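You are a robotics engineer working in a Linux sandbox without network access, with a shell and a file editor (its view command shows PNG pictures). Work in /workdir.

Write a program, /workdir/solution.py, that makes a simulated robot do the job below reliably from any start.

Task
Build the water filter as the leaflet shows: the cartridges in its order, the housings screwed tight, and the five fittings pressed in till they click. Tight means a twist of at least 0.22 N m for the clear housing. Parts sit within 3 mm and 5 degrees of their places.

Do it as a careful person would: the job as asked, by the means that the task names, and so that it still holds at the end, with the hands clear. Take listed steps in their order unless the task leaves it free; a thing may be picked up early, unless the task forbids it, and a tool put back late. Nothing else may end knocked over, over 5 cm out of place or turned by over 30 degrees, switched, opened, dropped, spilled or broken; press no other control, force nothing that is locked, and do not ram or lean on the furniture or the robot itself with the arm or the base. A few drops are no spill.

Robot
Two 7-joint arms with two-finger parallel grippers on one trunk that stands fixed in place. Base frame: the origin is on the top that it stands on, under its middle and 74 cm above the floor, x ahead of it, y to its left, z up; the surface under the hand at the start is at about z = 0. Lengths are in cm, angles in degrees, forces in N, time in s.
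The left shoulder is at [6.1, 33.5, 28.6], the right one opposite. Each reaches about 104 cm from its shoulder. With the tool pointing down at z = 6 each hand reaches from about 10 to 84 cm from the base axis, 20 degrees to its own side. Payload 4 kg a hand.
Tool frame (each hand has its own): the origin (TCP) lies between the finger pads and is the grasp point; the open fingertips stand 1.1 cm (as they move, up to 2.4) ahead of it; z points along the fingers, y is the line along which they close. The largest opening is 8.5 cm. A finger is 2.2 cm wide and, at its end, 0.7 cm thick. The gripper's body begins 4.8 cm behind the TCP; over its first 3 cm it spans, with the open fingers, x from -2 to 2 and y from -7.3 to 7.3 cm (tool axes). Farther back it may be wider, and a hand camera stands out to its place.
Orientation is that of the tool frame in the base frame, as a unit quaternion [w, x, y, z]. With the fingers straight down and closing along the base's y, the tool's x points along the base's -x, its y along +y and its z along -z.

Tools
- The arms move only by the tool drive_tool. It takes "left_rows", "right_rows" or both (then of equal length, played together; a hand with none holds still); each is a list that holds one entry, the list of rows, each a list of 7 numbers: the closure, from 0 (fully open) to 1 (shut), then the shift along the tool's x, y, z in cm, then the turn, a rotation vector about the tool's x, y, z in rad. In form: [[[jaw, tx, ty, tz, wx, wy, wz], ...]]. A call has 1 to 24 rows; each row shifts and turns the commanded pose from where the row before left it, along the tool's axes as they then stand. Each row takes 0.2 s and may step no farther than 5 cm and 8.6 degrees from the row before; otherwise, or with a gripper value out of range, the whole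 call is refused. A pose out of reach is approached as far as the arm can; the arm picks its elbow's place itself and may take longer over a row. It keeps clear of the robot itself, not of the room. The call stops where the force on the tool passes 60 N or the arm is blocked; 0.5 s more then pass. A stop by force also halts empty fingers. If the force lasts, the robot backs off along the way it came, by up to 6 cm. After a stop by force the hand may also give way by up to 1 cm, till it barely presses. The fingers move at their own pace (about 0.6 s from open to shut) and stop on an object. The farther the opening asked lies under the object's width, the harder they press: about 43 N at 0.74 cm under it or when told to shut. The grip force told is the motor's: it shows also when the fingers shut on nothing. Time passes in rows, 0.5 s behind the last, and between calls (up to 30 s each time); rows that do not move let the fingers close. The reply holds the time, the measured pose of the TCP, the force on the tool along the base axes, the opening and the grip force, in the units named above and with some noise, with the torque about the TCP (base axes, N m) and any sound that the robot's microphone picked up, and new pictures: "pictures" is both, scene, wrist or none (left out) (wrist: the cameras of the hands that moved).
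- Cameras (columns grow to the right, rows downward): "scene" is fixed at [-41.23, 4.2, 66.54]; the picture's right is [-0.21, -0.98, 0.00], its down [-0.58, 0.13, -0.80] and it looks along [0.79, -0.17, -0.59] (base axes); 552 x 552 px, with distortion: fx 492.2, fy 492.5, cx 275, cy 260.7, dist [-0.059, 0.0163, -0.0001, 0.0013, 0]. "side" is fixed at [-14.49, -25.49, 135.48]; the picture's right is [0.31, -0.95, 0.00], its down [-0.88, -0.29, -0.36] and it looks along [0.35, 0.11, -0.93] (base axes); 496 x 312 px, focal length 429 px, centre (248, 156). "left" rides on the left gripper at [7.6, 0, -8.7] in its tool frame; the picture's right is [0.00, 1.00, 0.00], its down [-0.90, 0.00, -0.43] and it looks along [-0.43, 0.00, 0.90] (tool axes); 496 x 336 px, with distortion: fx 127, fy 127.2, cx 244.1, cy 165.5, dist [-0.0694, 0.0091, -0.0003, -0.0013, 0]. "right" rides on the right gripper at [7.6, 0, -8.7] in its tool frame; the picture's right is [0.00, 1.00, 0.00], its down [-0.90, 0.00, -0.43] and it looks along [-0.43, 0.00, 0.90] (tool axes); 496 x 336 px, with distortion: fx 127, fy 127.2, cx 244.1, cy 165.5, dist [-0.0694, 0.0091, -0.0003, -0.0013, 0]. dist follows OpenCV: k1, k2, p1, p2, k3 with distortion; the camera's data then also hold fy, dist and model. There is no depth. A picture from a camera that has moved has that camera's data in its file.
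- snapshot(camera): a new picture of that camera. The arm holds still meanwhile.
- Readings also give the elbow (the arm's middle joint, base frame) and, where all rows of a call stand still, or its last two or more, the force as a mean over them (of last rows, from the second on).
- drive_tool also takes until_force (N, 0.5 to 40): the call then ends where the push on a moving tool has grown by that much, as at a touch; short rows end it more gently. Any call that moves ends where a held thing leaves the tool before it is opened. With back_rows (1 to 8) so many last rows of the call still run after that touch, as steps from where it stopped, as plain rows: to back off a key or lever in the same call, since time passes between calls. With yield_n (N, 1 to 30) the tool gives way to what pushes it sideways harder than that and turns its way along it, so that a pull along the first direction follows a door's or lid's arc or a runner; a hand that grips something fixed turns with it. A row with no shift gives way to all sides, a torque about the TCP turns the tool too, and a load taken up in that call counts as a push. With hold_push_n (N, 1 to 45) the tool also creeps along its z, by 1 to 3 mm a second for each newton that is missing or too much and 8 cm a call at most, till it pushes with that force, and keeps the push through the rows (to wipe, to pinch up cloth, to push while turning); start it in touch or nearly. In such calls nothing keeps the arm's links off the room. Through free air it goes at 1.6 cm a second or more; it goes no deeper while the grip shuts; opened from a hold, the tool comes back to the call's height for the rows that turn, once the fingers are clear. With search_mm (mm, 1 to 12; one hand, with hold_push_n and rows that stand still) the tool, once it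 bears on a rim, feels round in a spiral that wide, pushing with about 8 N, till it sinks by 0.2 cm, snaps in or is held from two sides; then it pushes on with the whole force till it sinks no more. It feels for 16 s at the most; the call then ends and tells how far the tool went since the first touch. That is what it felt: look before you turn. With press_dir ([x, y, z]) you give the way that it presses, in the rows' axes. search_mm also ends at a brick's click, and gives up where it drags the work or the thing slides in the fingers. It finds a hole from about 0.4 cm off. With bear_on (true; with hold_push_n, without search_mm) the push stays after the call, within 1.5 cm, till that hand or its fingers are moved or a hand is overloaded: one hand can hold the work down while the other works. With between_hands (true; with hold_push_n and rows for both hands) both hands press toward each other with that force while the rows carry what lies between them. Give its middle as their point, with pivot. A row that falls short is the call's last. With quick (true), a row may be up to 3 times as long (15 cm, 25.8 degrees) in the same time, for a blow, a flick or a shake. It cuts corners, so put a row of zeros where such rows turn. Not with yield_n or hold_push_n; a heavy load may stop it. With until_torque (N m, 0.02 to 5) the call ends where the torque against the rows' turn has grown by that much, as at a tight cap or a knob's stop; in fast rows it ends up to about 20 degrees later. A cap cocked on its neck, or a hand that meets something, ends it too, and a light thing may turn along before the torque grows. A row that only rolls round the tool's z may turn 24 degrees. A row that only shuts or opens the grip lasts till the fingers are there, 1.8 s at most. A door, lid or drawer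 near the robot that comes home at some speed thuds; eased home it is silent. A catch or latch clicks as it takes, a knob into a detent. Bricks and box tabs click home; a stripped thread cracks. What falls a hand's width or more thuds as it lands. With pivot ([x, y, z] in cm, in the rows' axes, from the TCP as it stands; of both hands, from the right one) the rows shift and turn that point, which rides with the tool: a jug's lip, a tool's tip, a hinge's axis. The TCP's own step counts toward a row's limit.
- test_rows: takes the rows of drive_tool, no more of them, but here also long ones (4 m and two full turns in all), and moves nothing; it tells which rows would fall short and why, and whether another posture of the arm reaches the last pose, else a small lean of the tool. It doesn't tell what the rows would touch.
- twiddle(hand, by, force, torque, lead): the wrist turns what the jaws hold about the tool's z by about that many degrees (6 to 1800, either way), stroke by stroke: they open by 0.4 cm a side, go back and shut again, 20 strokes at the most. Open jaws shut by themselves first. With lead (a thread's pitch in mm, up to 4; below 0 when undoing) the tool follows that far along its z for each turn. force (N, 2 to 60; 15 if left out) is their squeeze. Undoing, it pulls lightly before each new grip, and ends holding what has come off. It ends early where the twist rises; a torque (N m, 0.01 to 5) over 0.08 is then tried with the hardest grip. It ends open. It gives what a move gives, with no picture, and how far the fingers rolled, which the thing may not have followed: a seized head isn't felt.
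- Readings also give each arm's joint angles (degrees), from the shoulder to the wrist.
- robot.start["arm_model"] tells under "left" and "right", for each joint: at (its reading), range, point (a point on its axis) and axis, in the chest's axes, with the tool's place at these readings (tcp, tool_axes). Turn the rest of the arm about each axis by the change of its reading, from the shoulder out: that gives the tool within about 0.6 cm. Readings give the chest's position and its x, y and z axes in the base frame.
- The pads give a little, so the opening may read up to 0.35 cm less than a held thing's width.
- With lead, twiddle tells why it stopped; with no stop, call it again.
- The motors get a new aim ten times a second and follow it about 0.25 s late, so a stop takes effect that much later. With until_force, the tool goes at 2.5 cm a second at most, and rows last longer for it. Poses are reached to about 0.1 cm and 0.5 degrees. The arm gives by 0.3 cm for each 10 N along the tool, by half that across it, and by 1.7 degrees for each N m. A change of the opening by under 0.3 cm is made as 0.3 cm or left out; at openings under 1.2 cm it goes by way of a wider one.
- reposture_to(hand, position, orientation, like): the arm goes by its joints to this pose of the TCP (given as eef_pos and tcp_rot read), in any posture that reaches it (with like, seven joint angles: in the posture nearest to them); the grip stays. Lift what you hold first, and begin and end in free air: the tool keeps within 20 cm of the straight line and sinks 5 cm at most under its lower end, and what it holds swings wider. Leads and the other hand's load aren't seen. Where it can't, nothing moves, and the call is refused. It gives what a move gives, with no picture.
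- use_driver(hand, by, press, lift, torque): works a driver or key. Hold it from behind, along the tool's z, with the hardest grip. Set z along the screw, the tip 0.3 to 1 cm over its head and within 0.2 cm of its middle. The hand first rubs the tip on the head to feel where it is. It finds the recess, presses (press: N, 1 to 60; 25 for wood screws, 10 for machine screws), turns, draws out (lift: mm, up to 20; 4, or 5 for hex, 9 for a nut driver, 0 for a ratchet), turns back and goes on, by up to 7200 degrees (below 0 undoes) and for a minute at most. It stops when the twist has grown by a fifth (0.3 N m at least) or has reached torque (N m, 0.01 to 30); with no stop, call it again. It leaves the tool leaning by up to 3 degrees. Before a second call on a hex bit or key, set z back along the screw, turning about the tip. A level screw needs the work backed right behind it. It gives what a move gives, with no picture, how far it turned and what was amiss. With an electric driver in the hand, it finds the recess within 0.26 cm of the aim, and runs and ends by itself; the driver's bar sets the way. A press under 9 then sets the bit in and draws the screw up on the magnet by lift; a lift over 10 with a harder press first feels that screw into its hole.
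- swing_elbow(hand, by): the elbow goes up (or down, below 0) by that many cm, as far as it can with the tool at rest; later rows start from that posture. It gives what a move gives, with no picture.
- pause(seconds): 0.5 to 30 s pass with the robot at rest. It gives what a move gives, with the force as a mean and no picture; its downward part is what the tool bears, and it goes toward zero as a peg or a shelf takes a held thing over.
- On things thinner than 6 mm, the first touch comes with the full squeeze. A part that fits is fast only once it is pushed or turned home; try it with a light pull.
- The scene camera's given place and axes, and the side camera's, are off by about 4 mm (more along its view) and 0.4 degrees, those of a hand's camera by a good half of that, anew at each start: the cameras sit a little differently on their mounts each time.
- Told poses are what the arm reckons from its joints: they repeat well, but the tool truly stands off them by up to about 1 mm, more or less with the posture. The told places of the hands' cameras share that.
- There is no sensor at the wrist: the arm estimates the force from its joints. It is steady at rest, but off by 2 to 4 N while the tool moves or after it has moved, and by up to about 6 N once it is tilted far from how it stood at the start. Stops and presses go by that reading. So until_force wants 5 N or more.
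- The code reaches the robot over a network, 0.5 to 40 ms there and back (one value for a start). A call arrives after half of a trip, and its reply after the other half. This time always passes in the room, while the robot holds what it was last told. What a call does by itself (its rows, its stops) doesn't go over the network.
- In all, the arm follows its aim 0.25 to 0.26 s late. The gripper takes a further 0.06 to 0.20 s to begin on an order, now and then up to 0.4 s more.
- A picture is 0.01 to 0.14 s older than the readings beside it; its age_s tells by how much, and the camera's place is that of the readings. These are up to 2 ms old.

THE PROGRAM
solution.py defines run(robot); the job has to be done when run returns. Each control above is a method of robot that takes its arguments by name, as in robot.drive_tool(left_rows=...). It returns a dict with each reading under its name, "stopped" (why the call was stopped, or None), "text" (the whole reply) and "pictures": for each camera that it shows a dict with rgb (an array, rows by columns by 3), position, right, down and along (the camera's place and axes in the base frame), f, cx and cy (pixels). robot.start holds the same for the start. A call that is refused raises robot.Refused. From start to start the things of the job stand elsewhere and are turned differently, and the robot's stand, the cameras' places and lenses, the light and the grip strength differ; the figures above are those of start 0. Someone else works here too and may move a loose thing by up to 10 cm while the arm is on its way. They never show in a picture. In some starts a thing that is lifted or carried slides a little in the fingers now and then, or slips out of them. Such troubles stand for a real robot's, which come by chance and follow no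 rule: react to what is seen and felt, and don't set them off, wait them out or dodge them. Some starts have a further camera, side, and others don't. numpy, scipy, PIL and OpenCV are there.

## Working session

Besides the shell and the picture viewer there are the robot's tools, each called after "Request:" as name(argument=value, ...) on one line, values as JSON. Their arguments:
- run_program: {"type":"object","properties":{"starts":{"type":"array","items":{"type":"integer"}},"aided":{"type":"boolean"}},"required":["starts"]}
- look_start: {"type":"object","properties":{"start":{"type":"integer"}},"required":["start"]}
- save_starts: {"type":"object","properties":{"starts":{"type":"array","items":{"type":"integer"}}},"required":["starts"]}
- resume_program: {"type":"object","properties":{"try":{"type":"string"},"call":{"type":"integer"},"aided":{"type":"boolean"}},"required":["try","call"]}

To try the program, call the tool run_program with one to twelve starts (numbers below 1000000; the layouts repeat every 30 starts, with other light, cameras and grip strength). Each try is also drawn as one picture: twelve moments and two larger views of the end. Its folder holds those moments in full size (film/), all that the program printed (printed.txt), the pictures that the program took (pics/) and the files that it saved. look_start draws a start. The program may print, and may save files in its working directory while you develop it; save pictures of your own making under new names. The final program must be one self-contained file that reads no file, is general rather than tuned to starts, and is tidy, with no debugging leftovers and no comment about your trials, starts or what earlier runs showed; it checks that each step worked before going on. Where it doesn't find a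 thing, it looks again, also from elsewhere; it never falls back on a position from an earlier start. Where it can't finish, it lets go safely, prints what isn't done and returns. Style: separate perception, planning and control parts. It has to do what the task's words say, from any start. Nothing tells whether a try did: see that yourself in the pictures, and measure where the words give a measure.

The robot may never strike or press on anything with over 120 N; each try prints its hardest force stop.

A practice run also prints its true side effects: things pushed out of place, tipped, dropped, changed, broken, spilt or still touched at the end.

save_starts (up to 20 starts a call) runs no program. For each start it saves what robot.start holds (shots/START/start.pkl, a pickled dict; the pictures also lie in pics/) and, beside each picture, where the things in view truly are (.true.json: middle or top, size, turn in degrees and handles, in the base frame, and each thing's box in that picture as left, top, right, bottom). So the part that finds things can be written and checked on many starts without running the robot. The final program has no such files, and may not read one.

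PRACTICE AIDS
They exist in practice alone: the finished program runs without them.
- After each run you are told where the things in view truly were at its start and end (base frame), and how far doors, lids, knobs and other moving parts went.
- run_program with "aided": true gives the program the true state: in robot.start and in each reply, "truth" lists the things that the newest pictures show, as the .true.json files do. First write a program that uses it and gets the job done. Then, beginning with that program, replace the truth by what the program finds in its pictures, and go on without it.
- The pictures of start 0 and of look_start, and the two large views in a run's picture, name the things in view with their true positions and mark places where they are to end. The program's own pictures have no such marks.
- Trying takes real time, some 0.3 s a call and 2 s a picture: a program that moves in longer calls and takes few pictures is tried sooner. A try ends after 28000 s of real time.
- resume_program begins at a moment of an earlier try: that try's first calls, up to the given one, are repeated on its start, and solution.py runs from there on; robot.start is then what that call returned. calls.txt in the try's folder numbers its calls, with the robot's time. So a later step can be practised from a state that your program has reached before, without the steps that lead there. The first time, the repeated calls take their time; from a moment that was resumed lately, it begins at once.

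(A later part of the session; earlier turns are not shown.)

```bash
cd /workdir/dev; cat src/f_world.py src/i_scout.py
```

```text
# ======================================================================================
# Planning: the things on the bench
# ======================================================================================

# The score from which a part counts as seen. A collar has no colour, so that stray edges suit it more easily.
SURE = {**dict.fromkeys(KIT, 0.22), "collar": 0.38}


@dataclass(eq=False)
class Thing:
    kind: str
    at: np.ndarray
    built: bool = False
    eyes: list = field(default_factory=list)

    @property
    def shape(self):
        return SHAPES[self.kind]

    @property
    def centre(self):
        return apply(self.at, self.shape.middle)

    def solid(self, margin=0.0):
        return Drums(BULKS[self.kind], self.at, margin)


@dataclass(eq=False)
class Seat:
    """A place on the manifold, the kind of part that belongs there, and the part once it is in.

    A housing's seat covers that of a collar, which has to be there still when the housing goes on.
    """
    kind: str
    place: tuple
    name: str
    thing: Thing = None
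    done: bool = False
    covers: "Seat" = None


class Chances:
    """Where an opening may lie round its measured place, given the spots at which it was missed."""

    def __init__(self, centre):
        spots = box_points((-0.45, -0.45), (0.45, 0.45), 0.03)
        self.centre, self.spots = centre, centre + np.c_[spots, np.zeros(len(spots))]
        self.odds = np.exp(-norm(spots) / 0.11)
        self.near = np.exp(-(cdist(spots, spots) / 0.06) ** 2 / 2)

    def rule_out(self, point):
        self.odds *= 1 - 0.7 * np.exp(-(norm((self.spots - point)[:, :2]) / 0.045) ** 2 / 2)

    def likeliest(self):
        return self.spots[(self.near @ self.odds).argmax()]


def seats_in_order(cartridges):
    """The leaflet's steps, for its order of the cartridges."""
    layers = (["seal"] * 3, ["tube"] * 3, cartridges, ["collar"] * 3, ["housing"] * 3)
    names = {name: f"{name} cartridge" for name in CARTRIDGES}
    seats = [Seat(kind, SOCKETS[i], f"the {names.get(kind, kind)} of socket {i + 1}")
             for layer in layers for i, kind in enumerate(layer)]
    for housing, collar in zip(seats[-3:], seats[-6:]):
        housing.covers = collar
    return seats + [Seat(kind, PORTS[kind], f"the {kind}") for kind in ("plug", "gauge", "connector", "tap", "knob")]


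class World:
    """Where everything is, as far as the pictures have shown."""

    def __init__(self, manifold):
        self.manifold = self.room = manifold
        self.leaflet, self.racks, self.things, self.surveyed = manifold @ LEAFLET_USUAL, {}, [], False

    def loose(self, kind=None):
        return [thing for thing in self.things if not thing.built and kind in (None, thing.kind)]

    def missing(self, kind):
        return KIT[kind] - sum(thing.kind == kind for thing in self.things)

    def pose_of(self, seat, height):
        return self.manifold @ pose((*seat.place, height))

    def spin_of(self, thing):
        """How a part is turned about the vertical, against the manifold."""
        return heading((inverse(self.manifold) @ thing.at)[:3, 0])

    def assembly(self):
        """The manifold with the parts built onto it, as one shape."""
        back = inverse(self.manifold)
        return Shape(sum((placed(thing.shape.drums, back @ thing.at) for thing in self.things
                          if thing.built and thing.kind != "seal"), MANIFOLD.drums))

    def move_manifold(self, at):
        for thing in self.things:
            if thing.built:
                thing.at = at @ inverse(self.manifold) @ thing.at
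        self.manifold = at

    def walls(self):
        return [Block(self.room, (-200, WALL_BACK, -1), (200, 200, 200)),
                Block(self.room, (WALL_RIGHT, -200, -1), (200, 200, 200))]

    def solids(self, without=()):
        half = LEAFLET_WIDTH / 2
        solids = [*self.walls(),
                  Block(self.leaflet @ LEAFLET_LEAN, (-half, 0, 0), (half, 25, LEAFLET_HEIGHT),
                        0.6 if self.surveyed else 4.5),
                  Balls(MAST_FOOT, 0.3), Balls(MAST_POLE, 1.0),
                  Block(self.manifold, PLATE_LOW, PLATE_HIGH), Drums(MANIFOLD, self.manifold)]
        for name, at in self.racks.items():
            size = RACKS[name] + (0.3, 0.3, 0)
            solids.append(Block(at, size * (-0.5, -0.5, 0), size * (0.5, 0.5, 1) - 0.2 * (name == "seal") * EZ))
            solids += [Drums(PEGS, at)] * (name == "tube")
        return solids + [thing.solid() for thing in self.things if thing not in without]

    def plan_of(self, views, centre=None, radius=None):
        """The pictures laid flat over the whole bench or round a point."""
        if centre is not None:
            return Plan(views, centre[:2] - radius - 8, centre[:2] + radius + 8, 0.3 if radius < 8 else 0.4)
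        corners = apply(self.room, np.c_[np.stack(grid(*zip(BENCH_LOW, BENCH_HIGH)), -1), np.zeros(4)])
        return Plan(views, corners.min(0)[:2], corners.max(0)[:2], 0.5)

    def open_bench(self, plan):
        half = LEAFLET_WIDTH / 2
        return (plan.within(self.room, BENCH_LOW, BENCH_HIGH) & ~plan.within(self.manifold, PLATE_LOW, PLATE_HIGH)
                & ~plan.within(self.leaflet, (-half, 0), (half, 40)))

    def in_reach(self, plan, arms):
        """The cells of the open bench on which a hand could take a part."""
        apart = np.min([norm((plan.points - arm.shoulder)[..., :2]) for arm in arms.values()], 0)
        return self.open_bench(plan) & (apart > 8) & (apart < 72) & (norm(plan.points) > 8) & (plan.points[..., 0] > 0)

    def floors(self, plan, kind, without=(), anywhere=False):
        """The heights at which a part may rest, with the free cells and the ways of resting for each."""
        points = plan.points.reshape(-1, 3)
        free = np.ones(len(points), bool)
        for thing in self.things:
            if thing not in without:
                level = np.c_[points[:, :2], np.full(len(points), thing.centre[2]), np.zeros(len(points))]
                free &= gaps([thing.solid()], level, 1.0, bench=False) > 0.5
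                free &= norm(points[:, :2] - thing.centre[:2]) > (3.2 if thing.kind == "seal" else 0)
        free = free.reshape(plan.points.shape[:2])
        bench, floors = self.open_bench(plan) & free, []
        for name, at in self.racks.items():
            top = plan.within(at, -RACKS[name] / 2, RACKS[name] / 2)
            bench &= ~plan.within(at, -RACKS[name] / 2 + 1, RACKS[name] / 2 - 1) | (kind == "tap")
            if name == kind or anywhere:
                floors.append((float(RACKS[name][2]), top & free, RESTS[kind] if anywhere else [UPRIGHT]))
        if anywhere:
            plate = plan.within(self.manifold, PLATE_LOW, PLATE_HIGH) & free
            for port in PORTS.values():
                plate &= norm(plan.points - apply(self.manifold, (*port, 0))) > 1.5
            floors.append((PLATE_TOP, plate, RESTS[kind]))
        return floors + [(0.0, bench, [UPRIGHT] if kind in STANDING and not anywhere else RESTS[kind])]

    def has_room_for(self, thing):
        return all(norm(thing.centre - known.centre) > (2.6 if known.kind == thing.kind or not known.built else 1.0)
                   and known.solid().distance(thing.centre[None])[0] > 0 for known in self.things)

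    def take_stock(self, plan, anywhere=False):
        """Adds the parts of the kit that the plan shows and that aren't known yet. Gives the doubtful finds."""
        doubtful = []
        for kind in KIT:
            missing = self.missing(kind)
            tries = missing + (24 if kind == "collar" else 6)
            found = search(kind, plan, self.floors(plan, kind, (), anywhere), tries) if missing else []
            for at, score in found:
                thing = Thing(kind, at)
                if missing and self.has_room_for(thing):
                    missing -= 1
                    if score > SURE[kind]:
                        self.things.append(thing)
                    else:
                        doubtful.append(thing)
        return doubtful
class Scout:
    """Finds and measures things, taking the cameras to where they are needed."""

    SURVEY_SPOTS = ((44, 20), (44, -15), (15, -20), (12, 20), (-14, -20), (-16, 20), (-43, -15), (-43, 20))

    def __init__(self, rig, pilot, world):
        self.rig, self.pilot, self.world = rig, pilot, world

    def glance(self, target, distance, hands=HANDS, **wishes):
        """One view in a list, or none if no camera gets there."""
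        try:
            return [self.pilot.look(target, distance, hands, **wishes)]
        except NoWay:
            return []

    def pair(self, target, distance, hands=HANDS):
        """Views of a point from two sides."""
        views = [self.pilot.look(target, distance, hands)]
        return views + self.glance(target, distance, hands, earlier=[views[0].eye])

    def calibrate_cameras(self):
        """Shows the manifold to each hand's camera from four sides, which tells how that sits on its mount."""
        rig, world, views = self.rig, self.world, []
        spots = box_points(BENCH_LOW, BENCH_HIGH - [0, 20], 2.5)
        rig.bench = apply(world.room, np.c_[spots, np.zeros(len(spots))])
        line = apply(world.manifold, np.linspace((-13, -1, 3.5), (13, -1, 3.5), 14))
        for hand in HANDS:
            target = line[np.abs(norm((line - rig.arms[hand].shoulder)[:, :2]) - 44).argmin()]
            yaws = yaw_and_tilt(rig.tool(hand))[0] + np.copysign(np.arange(4) * np.pi / 2, rig.joints(hand)[6])
            for yaw in yaws:
                views += self.glance(target, 22, (hand,), yaw=yaw)
        self.track_manifold(views[-2:])
        at = fit(MANIFOLD, world.manifold, views, [1, 1, 0, 0, 0, 0.05], reaches=(6, 4))[0]
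        world.manifold = calibrate(MANIFOLD, at, views, rig.mounts)
        return views

    def survey(self, views=()):
        """Looks over the whole bench for the leaflet, the racks and the parts that aren't known."""
        world, views = self.world, list(views)
        for spot in self.SURVEY_SPOTS:
            views += self.glance(apply(world.room, (*spot, 0.0)), 28)
        if not world.surveyed:
            world.leaflet = find_leaflet(views, world.leaflet)
        self.take_stock(views, world.surveyed)
        world.surveyed = True

    def look_around(self, centre, radius=14.0):
        """Takes stock again where something has been moved or has fallen."""
        target = centre * [1, 1, 0] + 2 * EZ
        views = self.glance(target, 24)
        views += self.glance(target, 24, earlier=[view.eye for view in views])
        if views:
            self.take_stock(views, True, centre, radius)

    def look_for(self, thing):
        """Looks for a part round its last place, and then all over the bench."""
        self.world.things.remove(thing)
        missing = self.world.missing(thing.kind)
        self.look_around(thing.centre)
        if self.world.missing(thing.kind) >= missing:
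            self.survey()

    def take_stock(self, views, anywhere, centre=None, radius=None):
        """Brings the world up to date from the views. While parts are missing it adds views of doubtful spots."""
        world, visited = self.world, []
        if world.surveyed:
            self.track_manifold(views)
        plan = world.plan_of(views, centre, radius)
        world.racks = find_racks(plan, world.open_bench(plan), world.racks if world.surveyed else {})
        for thing in world.loose():
            near = best_views(views, thing.centre, 3)
            if near and near[0].scale(thing.centre) > 3.5 and settle(thing.kind, thing.at, near)[1] < 0.13:
                world.things.remove(thing)
        for _ in range(8 if centre is None else 2):
            doubtful = world.take_stock(plan)
            doubtful = world.take_stock(plan, True) if anywhere else doubtful
            if not any(map(world.missing, KIT)):
                break
            coverage = cv2.blur(plan.coverage(), (7, 7))
            poor = plan.peaks(np.where(world.in_reach(plan, self.rig.arms), 1 / (1 + coverage), 0), 9, 12, 0)
            targets = [thing.centre for thing in doubtful[:3]] + [plan.points[cell].astype(float) for cell in poor]
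            for target in targets:
                if all(norm(target - earlier) > 4 for earlier in visited):
                    visited.append(target)
                    views = views + self.glance(target, 20)
                    break
            plan = world.plan_of(views, centre, radius)
        for thing in doubtful if anywhere else ():
            near = best_views(views, thing.centre, 3)
            if near and world.missing(thing.kind):
                thing.at, score = tumble(thing.kind, thing.at, near, 1.5)
                LOG(f"    tumble {thing.kind} {score:.2f} at {thing.centre} lean {np.degrees(lean(thing.at)):.0f}")  #DBG
                if score > SURE[thing.kind] + 0.11 and world.has_room_for(thing):
                    world.things.append(thing)

    def read_leaflet(self):
        """The order of the cartridges from the gauge's end."""
        target, readings, eyes = apply(self.world.leaflet @ LEAFLET_LEAN, CARTRIDGE_DRAWINGS[1]), [], []
        for distance in (18, 18, 24, 14):
            for view in self.glance(target, distance, earlier=eyes[-1:]):
                eyes.append(view.eye)
                readings.append(read_cartridges(view, self.world.leaflet))
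                if readings[-1][1] > 0.25:
                    return readings[-1][0]
        order, clearness = max(readings, key=lambda reading: reading[1], default=(None, 0))
        if clearness < 0.1:
            raise Trouble("the leaflet can't be read")
        return order

    def track_manifold(self, views):
        """Follows the manifold, which stands loose. Tells how far it has gone."""
        world, shape = self.world, self.world.assembly()
        at, support = fit(shape, world.manifold, views, [0.5, 0.5, 0, 0, 0, 0.02], reaches=(5, 3, 1.5))
        LOG(f"    manifold support {support:.2f} moved {apply(inverse(world.manifold), at[:3, 3])[:2]} {np.degrees(heading((inverse(world.manifold) @ at)[:3, 0])):.2f}")  #DBG
        if support < 0.18:
            guess = find_manifold(views + [self.rig.view("scene")])[0]
            found, better = fit(shape, guess, views, [1, 1, 0, 0, 0, 0.05], reaches=(7, 4, 3, 1.5))
            at = found if better > 1.5 * support + 0.05 else at if support > 0.1 else world.manifold
        gone = norm(apply(at, shape.a) - apply(world.manifold, shape.a)).max()
        world.move_manifold(at)
        return gone

    def mouth(self, seat, views):
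        """The point, at the bench's level, over which a part has to be lowered to meet its seat."""
        world, shape = self.world, FITS[seat.kind].mouth
        at = world.pose_of(seat, 0.0)
        if shape is TUBE_END:
            tubes = [thing for thing in world.things if thing.built and thing.kind == "tube"]
            tube = min(tubes, key=lambda thing: norm(thing.centre - at[:3, 3]))
            at[:2, 3] = apply(tube.at, (0, 0, TUBE_TOP - PLATE_TOP))[:2]
        if shape is not None:
            found, support = fit(shape, at, views, [0.4, 0.4, 0, 0, 0, 0], reaches=(4, 2.5, 1.5))
            LOG(f"    mouth support {support:.2f} off axis {apply(inverse(world.pose_of(seat, 0.0)), found[:3, 3])[:2]} singles", *[(lambda f: f"{(f[0] - found)[:2, 3]}{f[1]:.2f}")(fit(shape, found, [v], [0.4, 0.4, 0, 0, 0, 0], reaches=(2, 1.5))) for v in views])  #DBG
            if support < 0.12:
                raise Trouble("its seat can't be made out")
            at = shifted(at, ramp(support, 0.1, 0.3) * (found - at)[:3, 3])
        return at[:3, 3]

    def measure(self, thing, views):
        """Finds a part's pose round its last place, at rest or leaning. Tells whether it was made out."""
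        world, kind = self.world, thing.kind
        plan = world.plan_of(views, thing.centre, 3.0)
        near = norm((plan.points - thing.centre)[..., :2]) < 3.0
        floors = [(z, cells & near, rests) for z, cells, rests in world.floors(plan, kind, [thing])]
        at, score = (leaning if kind == "tap" else settle)(kind, thing.at, views)
        finds = [(at, 1.1 * score)] + search(kind, plan, floors, 2)
        at, score = best_of(finds)
        if len(views) > 1:
            if kind == "tap" or abs(np.sin(2 * lean(at))) > 0.1:
                at = match(kind, at, views, [0.3, 0.3, 0.2, 0.08, 0.08, 0.08], (3, 2, 1.5))[0]
            free, better = best_of(leaning(kind, guess, views) for guess, _ in finds[:5])
            LOG(f"    leaning {better:.2f} lean {np.degrees(lean(free)):.0f} {'TAKEN' * bool(better > 1.35 * score + 0.05)}")  #DBG
            at, score = (free, better) if better > 1.35 * score + 0.05 else (at, score)
        LOG(f"    locate {kind} score {score:.2f} newest {match(kind, at, views[-1:], np.zeros(6), (1.5,))[1]:.2f} lean {np.degrees(lean(at)):.0f} at {apply(at, thing.shape.middle)} moved {apply(at, thing.shape.middle) - thing.centre}")  #DBG
        if score > SURE[kind]:
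            thing.at = facing(kind, at, views)
        return score > SURE[kind]

    def locate(self, thing, hands=HANDS, least=1, **wishes):
        """Looks at a part from ever new sides till it is made out. If it isn't, it is looked for and the step ends."""
        views = []
        for _ in range(3):
            views += self.glance(thing.centre, 16, hands, earlier=thing.eyes[-3:], **wishes)
            thing.eyes += [view.eye for view in views[-1:]]
            if len(views) >= least and self.measure(thing, views):
                return views
        if views:
            self.look_for(thing)
            raise Trouble("the part is no longer where it was")
        return views

    def still_there(self, thing, view):
        return match(thing.kind, thing.at, [view], np.zeros(6), (1.5,))[1] > 0.4 * SURE[thing.kind]

    def on_seat(self, seat, views):
        """The pose in which the part would sit on its seat, and how well the pictures agree."""
        kind, sway = seat.kind, 0.05 * (seat.kind in ("tube", "tap"))
        self.track_manifold(views)
        home, shape = self.world.pose_of(seat, FITS[kind].home), SEATED.get(kind, seat.thing.shape)
        at, slack = home @ spun(self.world.spin_of(seat.thing)), [0.02 if sway else 0.3] * 2 + [0, sway, sway, 0]
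        if kind == "tap" and len(views) > 1:
            at = facing(kind, at, views)
        at, score = scored(shape, at, views, slack, pivot=home[:3, 3])
        if kind == "collar":
            bare_tube = fit(TUBE_END, self.world.pose_of(seat, 0.0), views, [0.4, 0.4, 0, 0, 0, 0])[1]
            LOG(f"    collar {score:.2f} bare {bare_tube:.2f}")  #DBG
            score *= ramp(score / (bare_tube + 0.01), 0.3, 0.5)
        if PORT_LOOKS.get(kind) == MARKS[kind]:
            bore = Shape([drum(PORT_TOP - 0.05, PORT_TOP, 0.35, PORT_LOOKS[kind])])
            LOG(f"    bore covered {likeness(bore, self.world.pose_of(seat, 0.0), views):.2f}")  #DBG
            score *= ramp(likeness(bore, self.world.pose_of(seat, 0.0), views), 0.5, 0.8)
        LOG(f"    inspect {kind} score {score:.2f} off {(at - home)[:3, 3]} lean {np.degrees(lean(at)):.1f}")  #DBG
        return at, score * (norm((at - home)[:3, 3]) < (0.25 if kind == "seal" else 0.4))

    def confirm(self, seat, views):
        """Whether the part is on its seat, and whether it is seen at all. In doubt other poses are weighed too."""
        thing, home = seat.thing, self.world.pose_of(seat, FITS[seat.kind].home)
        target = apply(home, thing.shape.middle)
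        views = views or [self.pilot.look(target, 17)]
        for _ in range(2):
            at, score = self.on_seat(seat, views)
            if score > (0.33 if seat.kind == "seal" else 0.22):
                thing.at = at
                return True, True
            views = views + self.glance(target, 15, earlier=[view.eye for view in views])
        at, score = self.on_seat(seat, views)
        other_pose, other_score = tumble(seat.kind, at, views)
        apart = cdist(apply(at, thing.shape.hull), apply(other_pose, thing.shape.hull)).min(1).max()
        LOG(f"    confirm {score:.2f} against {other_score:.2f} apart {apart:.2f} at {(inverse(home) @ other_pose)[:3, 3]} lean {np.degrees(lean(other_pose)):.0f}")  #DBG
        seated = score > 0.1 and (apart < 0.65 or other_score < 1.3 * score + 0.05)
        thing.at = at if seated else other_pose
        return seated, seated or other_score > SURE[seat.kind]
```

```bash
cd /workdir/dev; cat src/fg_grips.py src/k_run.py
```

```text
# ======================================================================================
# Planning: grips and moves
# ======================================================================================

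MOST_TILT, AWKWARD = 63 * DEG, 24.0
LIFT, HOVER, SPREAD = 4.5, 2.0, 2.2


@dataclass
class Grips:
    """Tool poses in a part's frame and their costs, by grip and by azimuth round the part.

    For each grip also the width between the pads and the opening with which the fingers come and go.
    """
    tools: np.ndarray
    costs: np.ndarray
    widths: np.ndarray
    openings: np.ndarray

    def __getitem__(self, index):
        return Grips(*(values[index] for values in vars(self).values()))

    def __add__(self, more):
        return Grips(*map(np.concatenate, zip(vars(self).values(), vars(more).values())))


@dataclass
class Stance:
    """A pose of a part, the height that fingertips must stay above, and how far it rises to be clear.

    With some slack the fingers may brush what stands next to it.
    """
    at: np.ndarray
    floor: float
    rise: float = LIFT
    tilt: float = MOST_TILT
    faces: int = 0
    slack: float = 0.0


@dataclass
class Move:
    """Ways in which one hand can take a part, best first. Without a stop-over the part goes to its seat."""
    hand: str
    tools: np.ndarray
    costs: np.ndarray
    widths: np.ndarray
    openings: np.ndarray
    stopover: Stance = None


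def pitched(pitches):
    return about(EY, pitches) @ DOWN


def all_round(tips, rotation, costs, widths, openings, count=24):
    """Grips from the places of the fingertips and the tool's rotation, repeated round the part's axis."""
    tools = pose(tips - tip_reach(widths)[:, None] * rotation[..., 2], rotation)
    tools = spun(np.arange(count) * 2 * np.pi / count) @ tools[:, None]
    return Grips(tools, np.tile(costs[:, None], count), widths, openings)


def on_edge(point, pitches):
    """Places of the fingertips' middle that put their lowest edge on a point."""
    return point + (PAD_HALF_WIDTH * np.sign(pitches))[:, None] * pitched(pitches)[..., 0]


def end_grips(length, count):
    """Grips from end to end, with which a lying part can be got out of a corner."""
    sides, depths = grid((-90 * DEG, 90 * DEG), (0.3, 0.6))
    rotation, widths = about(EX, sides) @ DOWN, np.full(4, length)
    return all_round(length / 2 * EZ + depths[:, None] * rotation[..., 2], rotation, 12 - depths, widths,
                     widths + SPREAD, count)


def fitting_round(kind, grips):
    """The grips, without those in which the hand would meet the part anywhere but with its pads."""
    part = [Drums(BULKS[kind], np.eye(4))]
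    count = None if kind == "tap" else 1
    for width in np.unique(grips.widths):
        body = np.concatenate([finger_balls(width + 0.6)]
                              + [hand_balls(width + SPREAD) + [0, 0, -back, 0.15] for back in (0, 3)])
        alike = np.flatnonzero(grips.widths == width)
        for batch in np.array_split(alike, len(alike) // 40 + 1):
            room = gaps(part, moved(grips.tools[batch, :count], body), 0.1, False).min(-1)
            grips.costs[batch] += np.where(room > 0, 0, np.inf)
    return grips[np.isfinite(grips.costs).any(1)]


@lru_cache(None)
def grips_of(kind):
    """All grips across a part's axis in which a stretch of one of its drums lies well on the pads."""
    if kind == "seal":
        pitches = np.arange(-3, 4) * 12 * DEG
        tips = on_edge(np.array([0, 2.64, 0.04]), pitches) - np.outer(np.sign(pitches), 0.5 * DOWN[0])
        return all_round(tips, pitched(pitches), 8 * np.abs(pitches), np.full(7, 0.65), np.full(7, SPREAD))
    shape = BULKS[kind]
    top = shape.hull[:, 2].max()
    pitches, heights, depths = grid(np.arange(-10, 11) * 15 * DEG, np.arange(0.1, top, max(0.12, top / 36)),
                                    (-0.3, -0.15, 0, 0.12, 0.25, 0.45, 0.7, 1.1, 1.8))
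    rotation = pitched(pitches)
    tips = heights[:, None] * EZ + depths[:, None] * rotation[..., 2]
    finger = apply(pose(tips, rotation), balls(np.linspace(-1.2, 1.2, 13), [0], np.arange(-4.1, 0.15, 0.2), 0)[:, :3])
    half = np.sqrt(np.maximum(shape.girth(finger[..., 2]) ** 2 - finger[..., 0] ** 2, 0)).max(1)
    axis = np.arange(0.025, top, 0.05)
    x, _, z = np.moveaxis(apply(inverse(pose(tips, rotation)), np.outer(axis, EZ)), -1, 0)
    bite = np.minimum(PAD_HALF_WIDTH - np.abs(x), np.minimum(-z, z + PAD_LENGTH))
    contact = (bite > 0.05) & (shape.girth(axis) > np.maximum(half[:, None] - 0.01, 0))
    hold, bite = np.clip(0.05 * contact.sum(1), 0.01, 2.4), (bite * contact).max(1)
    lever = np.abs(contact @ axis / np.maximum(contact.sum(1), 1) - top / 2) * np.abs(np.sin(pitches))
    costs = 2.5 / hold + 3 * np.maximum(0.8 - bite, 0) + 0.4 * lever + 0.2 * depths
    widths = 2 * (shape.girth(axis) * contact).max(1)
    good = (hold > 0.45) & (bite > 0.25) & ((kind != "housing") | (widths < 4) | (np.abs(pitches) > 25 * DEG))
    count = 10 if kind == "knob" else 24
    grips = all_round(tips[good], rotation[good], costs[good], widths[good], widths[good] + SPREAD, count)
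    if kind == "knob":
        flat_or_corner = np.outer(grips.widths > 2.5, np.resize([1, -1], count))
        grips.tools = grips.tools @ pose(0.15 * flat_or_corner[..., None] * EY)
    if kind in PORTS and kind != "tap":
        grips += end_grips(top, count)
    return fitting_round(kind, grips)


@lru_cache(None)
def presses_of(kind):
    """Tool poses that put the fingertips where a part is pressed: on its top, its ring or its shoulder."""
    height, opening = {"seal": (0.5, 5.15), "tap": (3.6, 1.3)}.get(kind, (SHAPES[kind].hull[:, 2].max(), 0.0))
    pitches = np.array([-55, -45, -35, 35, 45, 55] if kind == "tap" else [-36, -24, -12, 0, 12, 24, 36]) * DEG
    openings = np.full(len(pitches), opening)
    grips = all_round(on_edge(height * EZ, pitches), pitched(pitches), 4 * np.abs(pitches), openings, openings)
    if kind == "tap":
        raised = moved(shifted(grips.tools, 0.4 * EZ), hand_balls(opening))
        grips.costs[gaps([Drums(SHAPES[kind], np.eye(4))], raised, 0.5, False).min(-1) < 0.2] = np.inf
    return grips


def pokes():
    """Tool poses that put the shut fingertips on one side of a seal, just outside its socket."""
    rolls, flips = grid(np.array([0, -12, 12, -24, 24]) * DEG, (0, np.pi))
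    rotation, shut = about(EX, rolls) @ DOWN @ about(EZ, flips), np.zeros(len(flips))
    tips = (2.52 + PAD_HALF_WIDTH) * EX + np.outer(0.7 * np.abs(np.sin(rolls)), EZ)
    return all_round(tips, rotation, shut, shut, shut, 1)


def spout_grips():
    """Grips from above on the bend of the tap's spout."""
    pitches, flips = grid(np.arange(-2, 3) * 20 * DEG, (0, np.pi))
    rotation, widths = pitched(pitches) @ about(EZ, flips), np.full(len(flips), 2 * SPOUT.radius[0])
    return all_round(SPOUT.a[2] + 1.4 * rotation[..., 2], rotation, np.abs(pitches), widths, widths + 3.4, 1)


def way_out(tools, widths):
    """The tool drawn back along its fingers till they are clear of the part."""
    return tools @ pose(np.multiply.outer(-4.0 - widths / 2, EZ))


def rough_costs(grips, stance):
    """What each grip costs on a part in this stance, as far as its tilt and its fingertips' height tell."""
    tools = stance.at @ grips.tools
    x, y, z, height = np.moveaxis(tools[..., 2, :], -1, 0)
    tilt = np.arccos(np.clip(-z, -1, 1))
    spare = (height + z * tip_reach(grips.widths)[:, None] - PAD_HALF_WIDTH * np.abs(x)
             - (grips.openings[:, None] / 2 + 0.7) * np.abs(y) - stance.floor)
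    costs = grips.costs / 2 + 2.5 * tilt ** 2 + 10 * np.abs(y) + 4 * np.maximum(0.25 - spare, 0)
    return np.where((tilt < stance.tilt) & (spare > 0), costs, np.inf)


def stance_costs(arm, solids, grips, stance):
    """What each grip costs an arm on a part in this stance; infinite where the hand can't come, stand and go."""
    costs = rough_costs(grips, stance)
    tools = stance.at @ grips.tools
    stops = np.stack([tools, shifted(tools, stance.rise * EZ), way_out(tools, grips.widths[:, None])], 2)
    own = solids + [Balls(arm.column, 0.5)]
    fingers = len(finger_balls(0))
    for opening in np.unique(grips.openings):
        live = np.isfinite(costs) & (grips.openings == opening)[:, None]
        body = moved(stops[live], hand_balls(opening))
        near = gaps(own, body[..., :fingers, :], 1.0, False).min((1, 2), initial=1)
        far = gaps(own, body[..., fingers:, :], 2.0).min((1, 2), initial=2)
        closeness = 2 * (1 - near) + 6 * np.maximum(0.5 - near, 0) + 14 * np.maximum(-near, 0) + 1.5 * (2 - far)
        costs[live] += np.where((near > 0.05 - stance.slack) & (far > 0.5 - stance.slack / 4), closeness, np.inf)
    live = np.isfinite(costs)
    costs[live] += reach_cost(arm, solids, stops[live]).max(1, initial=0)
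    return costs


def facing_cost(faces, angle):
    miss = np.abs(wrap(faces * angle)) / max(faces, 1)
    return 5 * (miss > 2 * DEG) + 3 * miss


def shortlist(grips, source, target):
    """For each pitch, width and azimuth the best grip and one elsewhere on the part, each also with less spread."""
    rough = rough_costs(grips, source) + rough_costs(grips, target).min(1, keepdims=True)
    family = np.unique(np.c_[grips.tools[:, 0, :3, 2], grips.widths].round(2), axis=0, return_inverse=True)[1].ravel()
    places, chosen = grips.tools[:, 0, :3, 3], set()
    for kin in (np.flatnonzero(family == f) for f in range(family.max() + 1)):
        costs = rough[kin]
        for _ in range(2):
            best = costs.argmin(0)
            chosen |= set(kin[best[np.isfinite(costs.min(0))]])
            costs = np.where(cdist(places[kin], places[kin[best]]) > 0.8, costs, np.inf)
    grips = grips[np.tile(np.array(sorted(chosen), int), 2)]
    grips.openings[len(chosen):] -= 1.3
    grips.costs[len(chosen):] += 2.5
    return grips


def best_move(arms, solids, grips, source, target):
    """The cheapest way to take a part from one stance to another in one grip, or None."""
    grips, best = shortlist(grips, source, target), None
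    count = grips.costs.shape[1]
    turns = facing_cost(target.faces, np.subtract.outer(np.arange(count), np.arange(count)) * 2 * np.pi / count)
    for hand, arm in arms.items():
        near = solids + [Balls(a.column, 0.5) for a in arms.values() if a is not arm]
        costs = stance_costs(arm, near, grips, source)
        live = np.isfinite(costs).any(1)
        costs[live] += (stance_costs(arm, near, grips[live], target)[:, None] + turns).min(2, initial=np.inf)
        g, a = np.unravel_index(np.argsort(costs, None)[:min(20, np.isfinite(costs).sum())], costs.shape)
        if len(g) and (best is None or costs[g[0], a[0]] < best.costs[0]):
            best = Move(hand, grips.tools[g, a], costs[g, a], grips.widths[g], grips.openings[g])
    return best


def free_spots(world, solids, arms, near, size, count):
    """Places on the bench with room round them that these arms reach with ease."""
    cells = box_points(BENCH_LOW + 7, BENCH_HIGH - 7, 2.5)
    points = apply(world.room, np.c_[cells, np.zeros(len(cells))])
    room = np.min([gaps(solids, np.c_[points + z * EZ, np.zeros(len(points))], 16, False) for z in (1, 8)], 0)
    room = np.minimum(room, gaps(world.walls(), np.c_[points, np.full(len(points), 9)], 16, False)) - size / 2
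    costs = 0.7 * np.maximum(9 - room, 0) + 0.02 * norm(points - near) + np.where(room > 2.5, 0, np.inf)
    for arm in arms:
        costs += 0.4 * np.maximum(np.abs(norm((points - arm.shoulder)[:, :2]) - 46) - 8, 0) + 2 * arm.backward(points)
    spots = []
    while len(spots) < count and np.isfinite(costs.min()):
        spots.append(points[costs.argmin()])
        costs[norm(points - spots[-1]) < 9] = np.inf
    return spots


def rests_on_the_way(kind):
    """The ways in which a part can be set down, the safer and handier one first."""
    if kind in (*STANDING, "housing"):
        return [UPRIGHT, LYING]
    if kind == "tap":
        return RESTS[kind][:1]
    natural = next(rest for rest in RESTS[kind] if rest != UPRIGHT)
    return [natural, UPRIGHT] + [LYING] * (natural != LYING)


def stopovers(world, solids, arms, thing, rest, count=3):
    """Stances on the bench for these arms. A lying part has its top toward one side of the first arm."""
    size = np.ptp(thing.shape.hull, axis=0)
    drop = 0.3 * (size[2] < 5 and thing.kind not in STANDING)
    for spot in free_spots(world, solids, arms, thing.centre, size[0] if rest == UPRIGHT else size[2], count):
        for yaw in [0] if rest == UPRIGHT else heading(arms[0].shoulder - spot) + np.array([50, -50, 110, -110]) * DEG:
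            yield Stance(pose(spot + drop * EZ, about(EZ, yaw)) @ rest_pose(thing.kind, rest), floor_for(thing.kind, 0))


def floor_for(kind, level):
    return level if kind == "seal" else level + 0.1


def stance_of(world, thing):
    """How a part stands now, with the rims and ports that it may be standing among."""
    low = max(apply(thing.at, thing.shape.hull)[:, 2].min(), 0)
    over_plate = Block(world.manifold, PLATE_LOW, PLATE_HIGH + 20 * EZ).distance(thing.centre) < 0
    if over_plate and lean(thing.at) < 20 * DEG:
        fitting = FITS[thing.kind]
        floor = max(floor_for(thing.kind, low), fitting.fingers)
        return Stance(thing.at, floor, max(LIFT, fitting.entry + HOVER - low))
    return Stance(thing.at, floor_for(thing.kind, low))


def seat_stance(world, seat):
    fitting = FITS[seat.kind]
    return Stance(world.pose_of(seat, fitting.release), fitting.fingers, fitting.entry + HOVER - fitting.release,
                  DEG if seat.kind == "housing" else MOST_TILT, FACES.get(seat.kind, 0))


def plan_move(arms, world, thing, seat, direct_only=False):
    """A move to the seat, or else to a stop-over. Fingers may brush other things only where nothing else works."""
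    solids, grips, target = world.solids(without=[thing]), grips_of(thing.kind), seat_stance(world, seat)
    moves = []
    for slack in (0.0, 0.6, 1.2):
        source = replace(stance_of(world, thing), slack=slack)
        move = best_move(arms, solids, grips, source, target)
        if move and move.costs[0] < AWKWARD:
            return move
        if direct_only:
            return None
        moves += filter(None, (move, move_to_stopover(arms, world, thing, source, target)))
        if any(move.costs[0] < 2.2 * AWKWARD for move in moves):
            break
    return min(moves, key=lambda move: move.costs[0], default=None)


def move_to_stopover(arms, world, thing, source, target):
    """The best move to a stance from which the seat can be reached, if need be by way of an upright stance."""
    solids, grips = world.solids(without=[thing]), grips_of(thing.kind)
    around = solids + [Balls(arm.column) for arm in arms.values()]
    takers, bringers = ([arms[move.hand]] if move else []
                        for move in (best_move(arms, solids, grips, stance, stance) for stance in (source, target)))
    teams = [takers] if takers == bringers else [bringers + takers, takers]
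    goals, offers = [(0.0, target)], []
    for rest in rests_on_the_way(thing.kind) if takers else []:
        onward = []
        for stance in (s for team in teams for s in stopovers(world, around, team, thing, rest)):
            first = best_move(arms, solids, grips, source, stance)
            if first or rest == UPRIGHT:
                seconds = ((cost, best_move(arms, solids, grips, stance, goal)) for cost, goal in goals)
                onward.append((next((cost + move.costs[0] for cost, move in seconds if move), 99), stance))
            if first and norm(stance.at - source.at).max() > 1:
                offers.append(replace(first, costs=first.costs + onward[-1][0], stopover=stance))
            if sum(offer.costs[0] < 2 * AWKWARD for offer in offers) > (1 if rest == UPRIGHT else 3):
                break
        if any(offer.costs[0] < AWKWARD + 4 for offer in offers):
            break
        goals += sorted(onward, key=lambda goal: goal[0])[:1]
    return min(offers, key=lambda offer: offer.costs[0], default=None)
def first_look(rig):
    """The manifold's pose, from the pictures of the start or else from new ones with the hands raised."""
    views = [rig.view(camera, picture) for camera, picture in rig.robot.start["pictures"].items()]
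    for _ in range(3):
        at, score = find_manifold(views)
        LOG(f"manifold score {score:.2f}")  #DBG
        if score > 0.35:
            return at
        for hand in HANDS:
            rig.line(hand, turned(shifted(rig.tool(hand), 5 * EZ), about(EZ, -0.8), rig.tool(hand)[:3, 3]))
        views = [rig.view(camera) for camera in rig.robot.start["pictures"]]
    raise Trouble("the manifold can't be found")


def run(robot):
    rig, seats = Rig(robot), []
    try:
        world = World(first_look(rig))
        pilot = Pilot(rig, world)
        scout = Scout(rig, pilot, world)
        builder = Builder(rig, pilot, scout, world)
        scout.survey(scout.calibrate_cameras())
        seats = seats_in_order(scout.read_leaflet())
        for seat in seats:
            builder.install(seat)
            if seat.thing is None and seat.kind not in PORTS:
                break
        builder.finish()
    except Trouble as trouble:
        print(f"Stopped: {trouble}.")
    undone = [seat.name for seat in seats if not seat.done] if seats else ["the whole filter"]
    print(f"Not done: {', '.join(undone)}." if undone else "The filter is built.")
```

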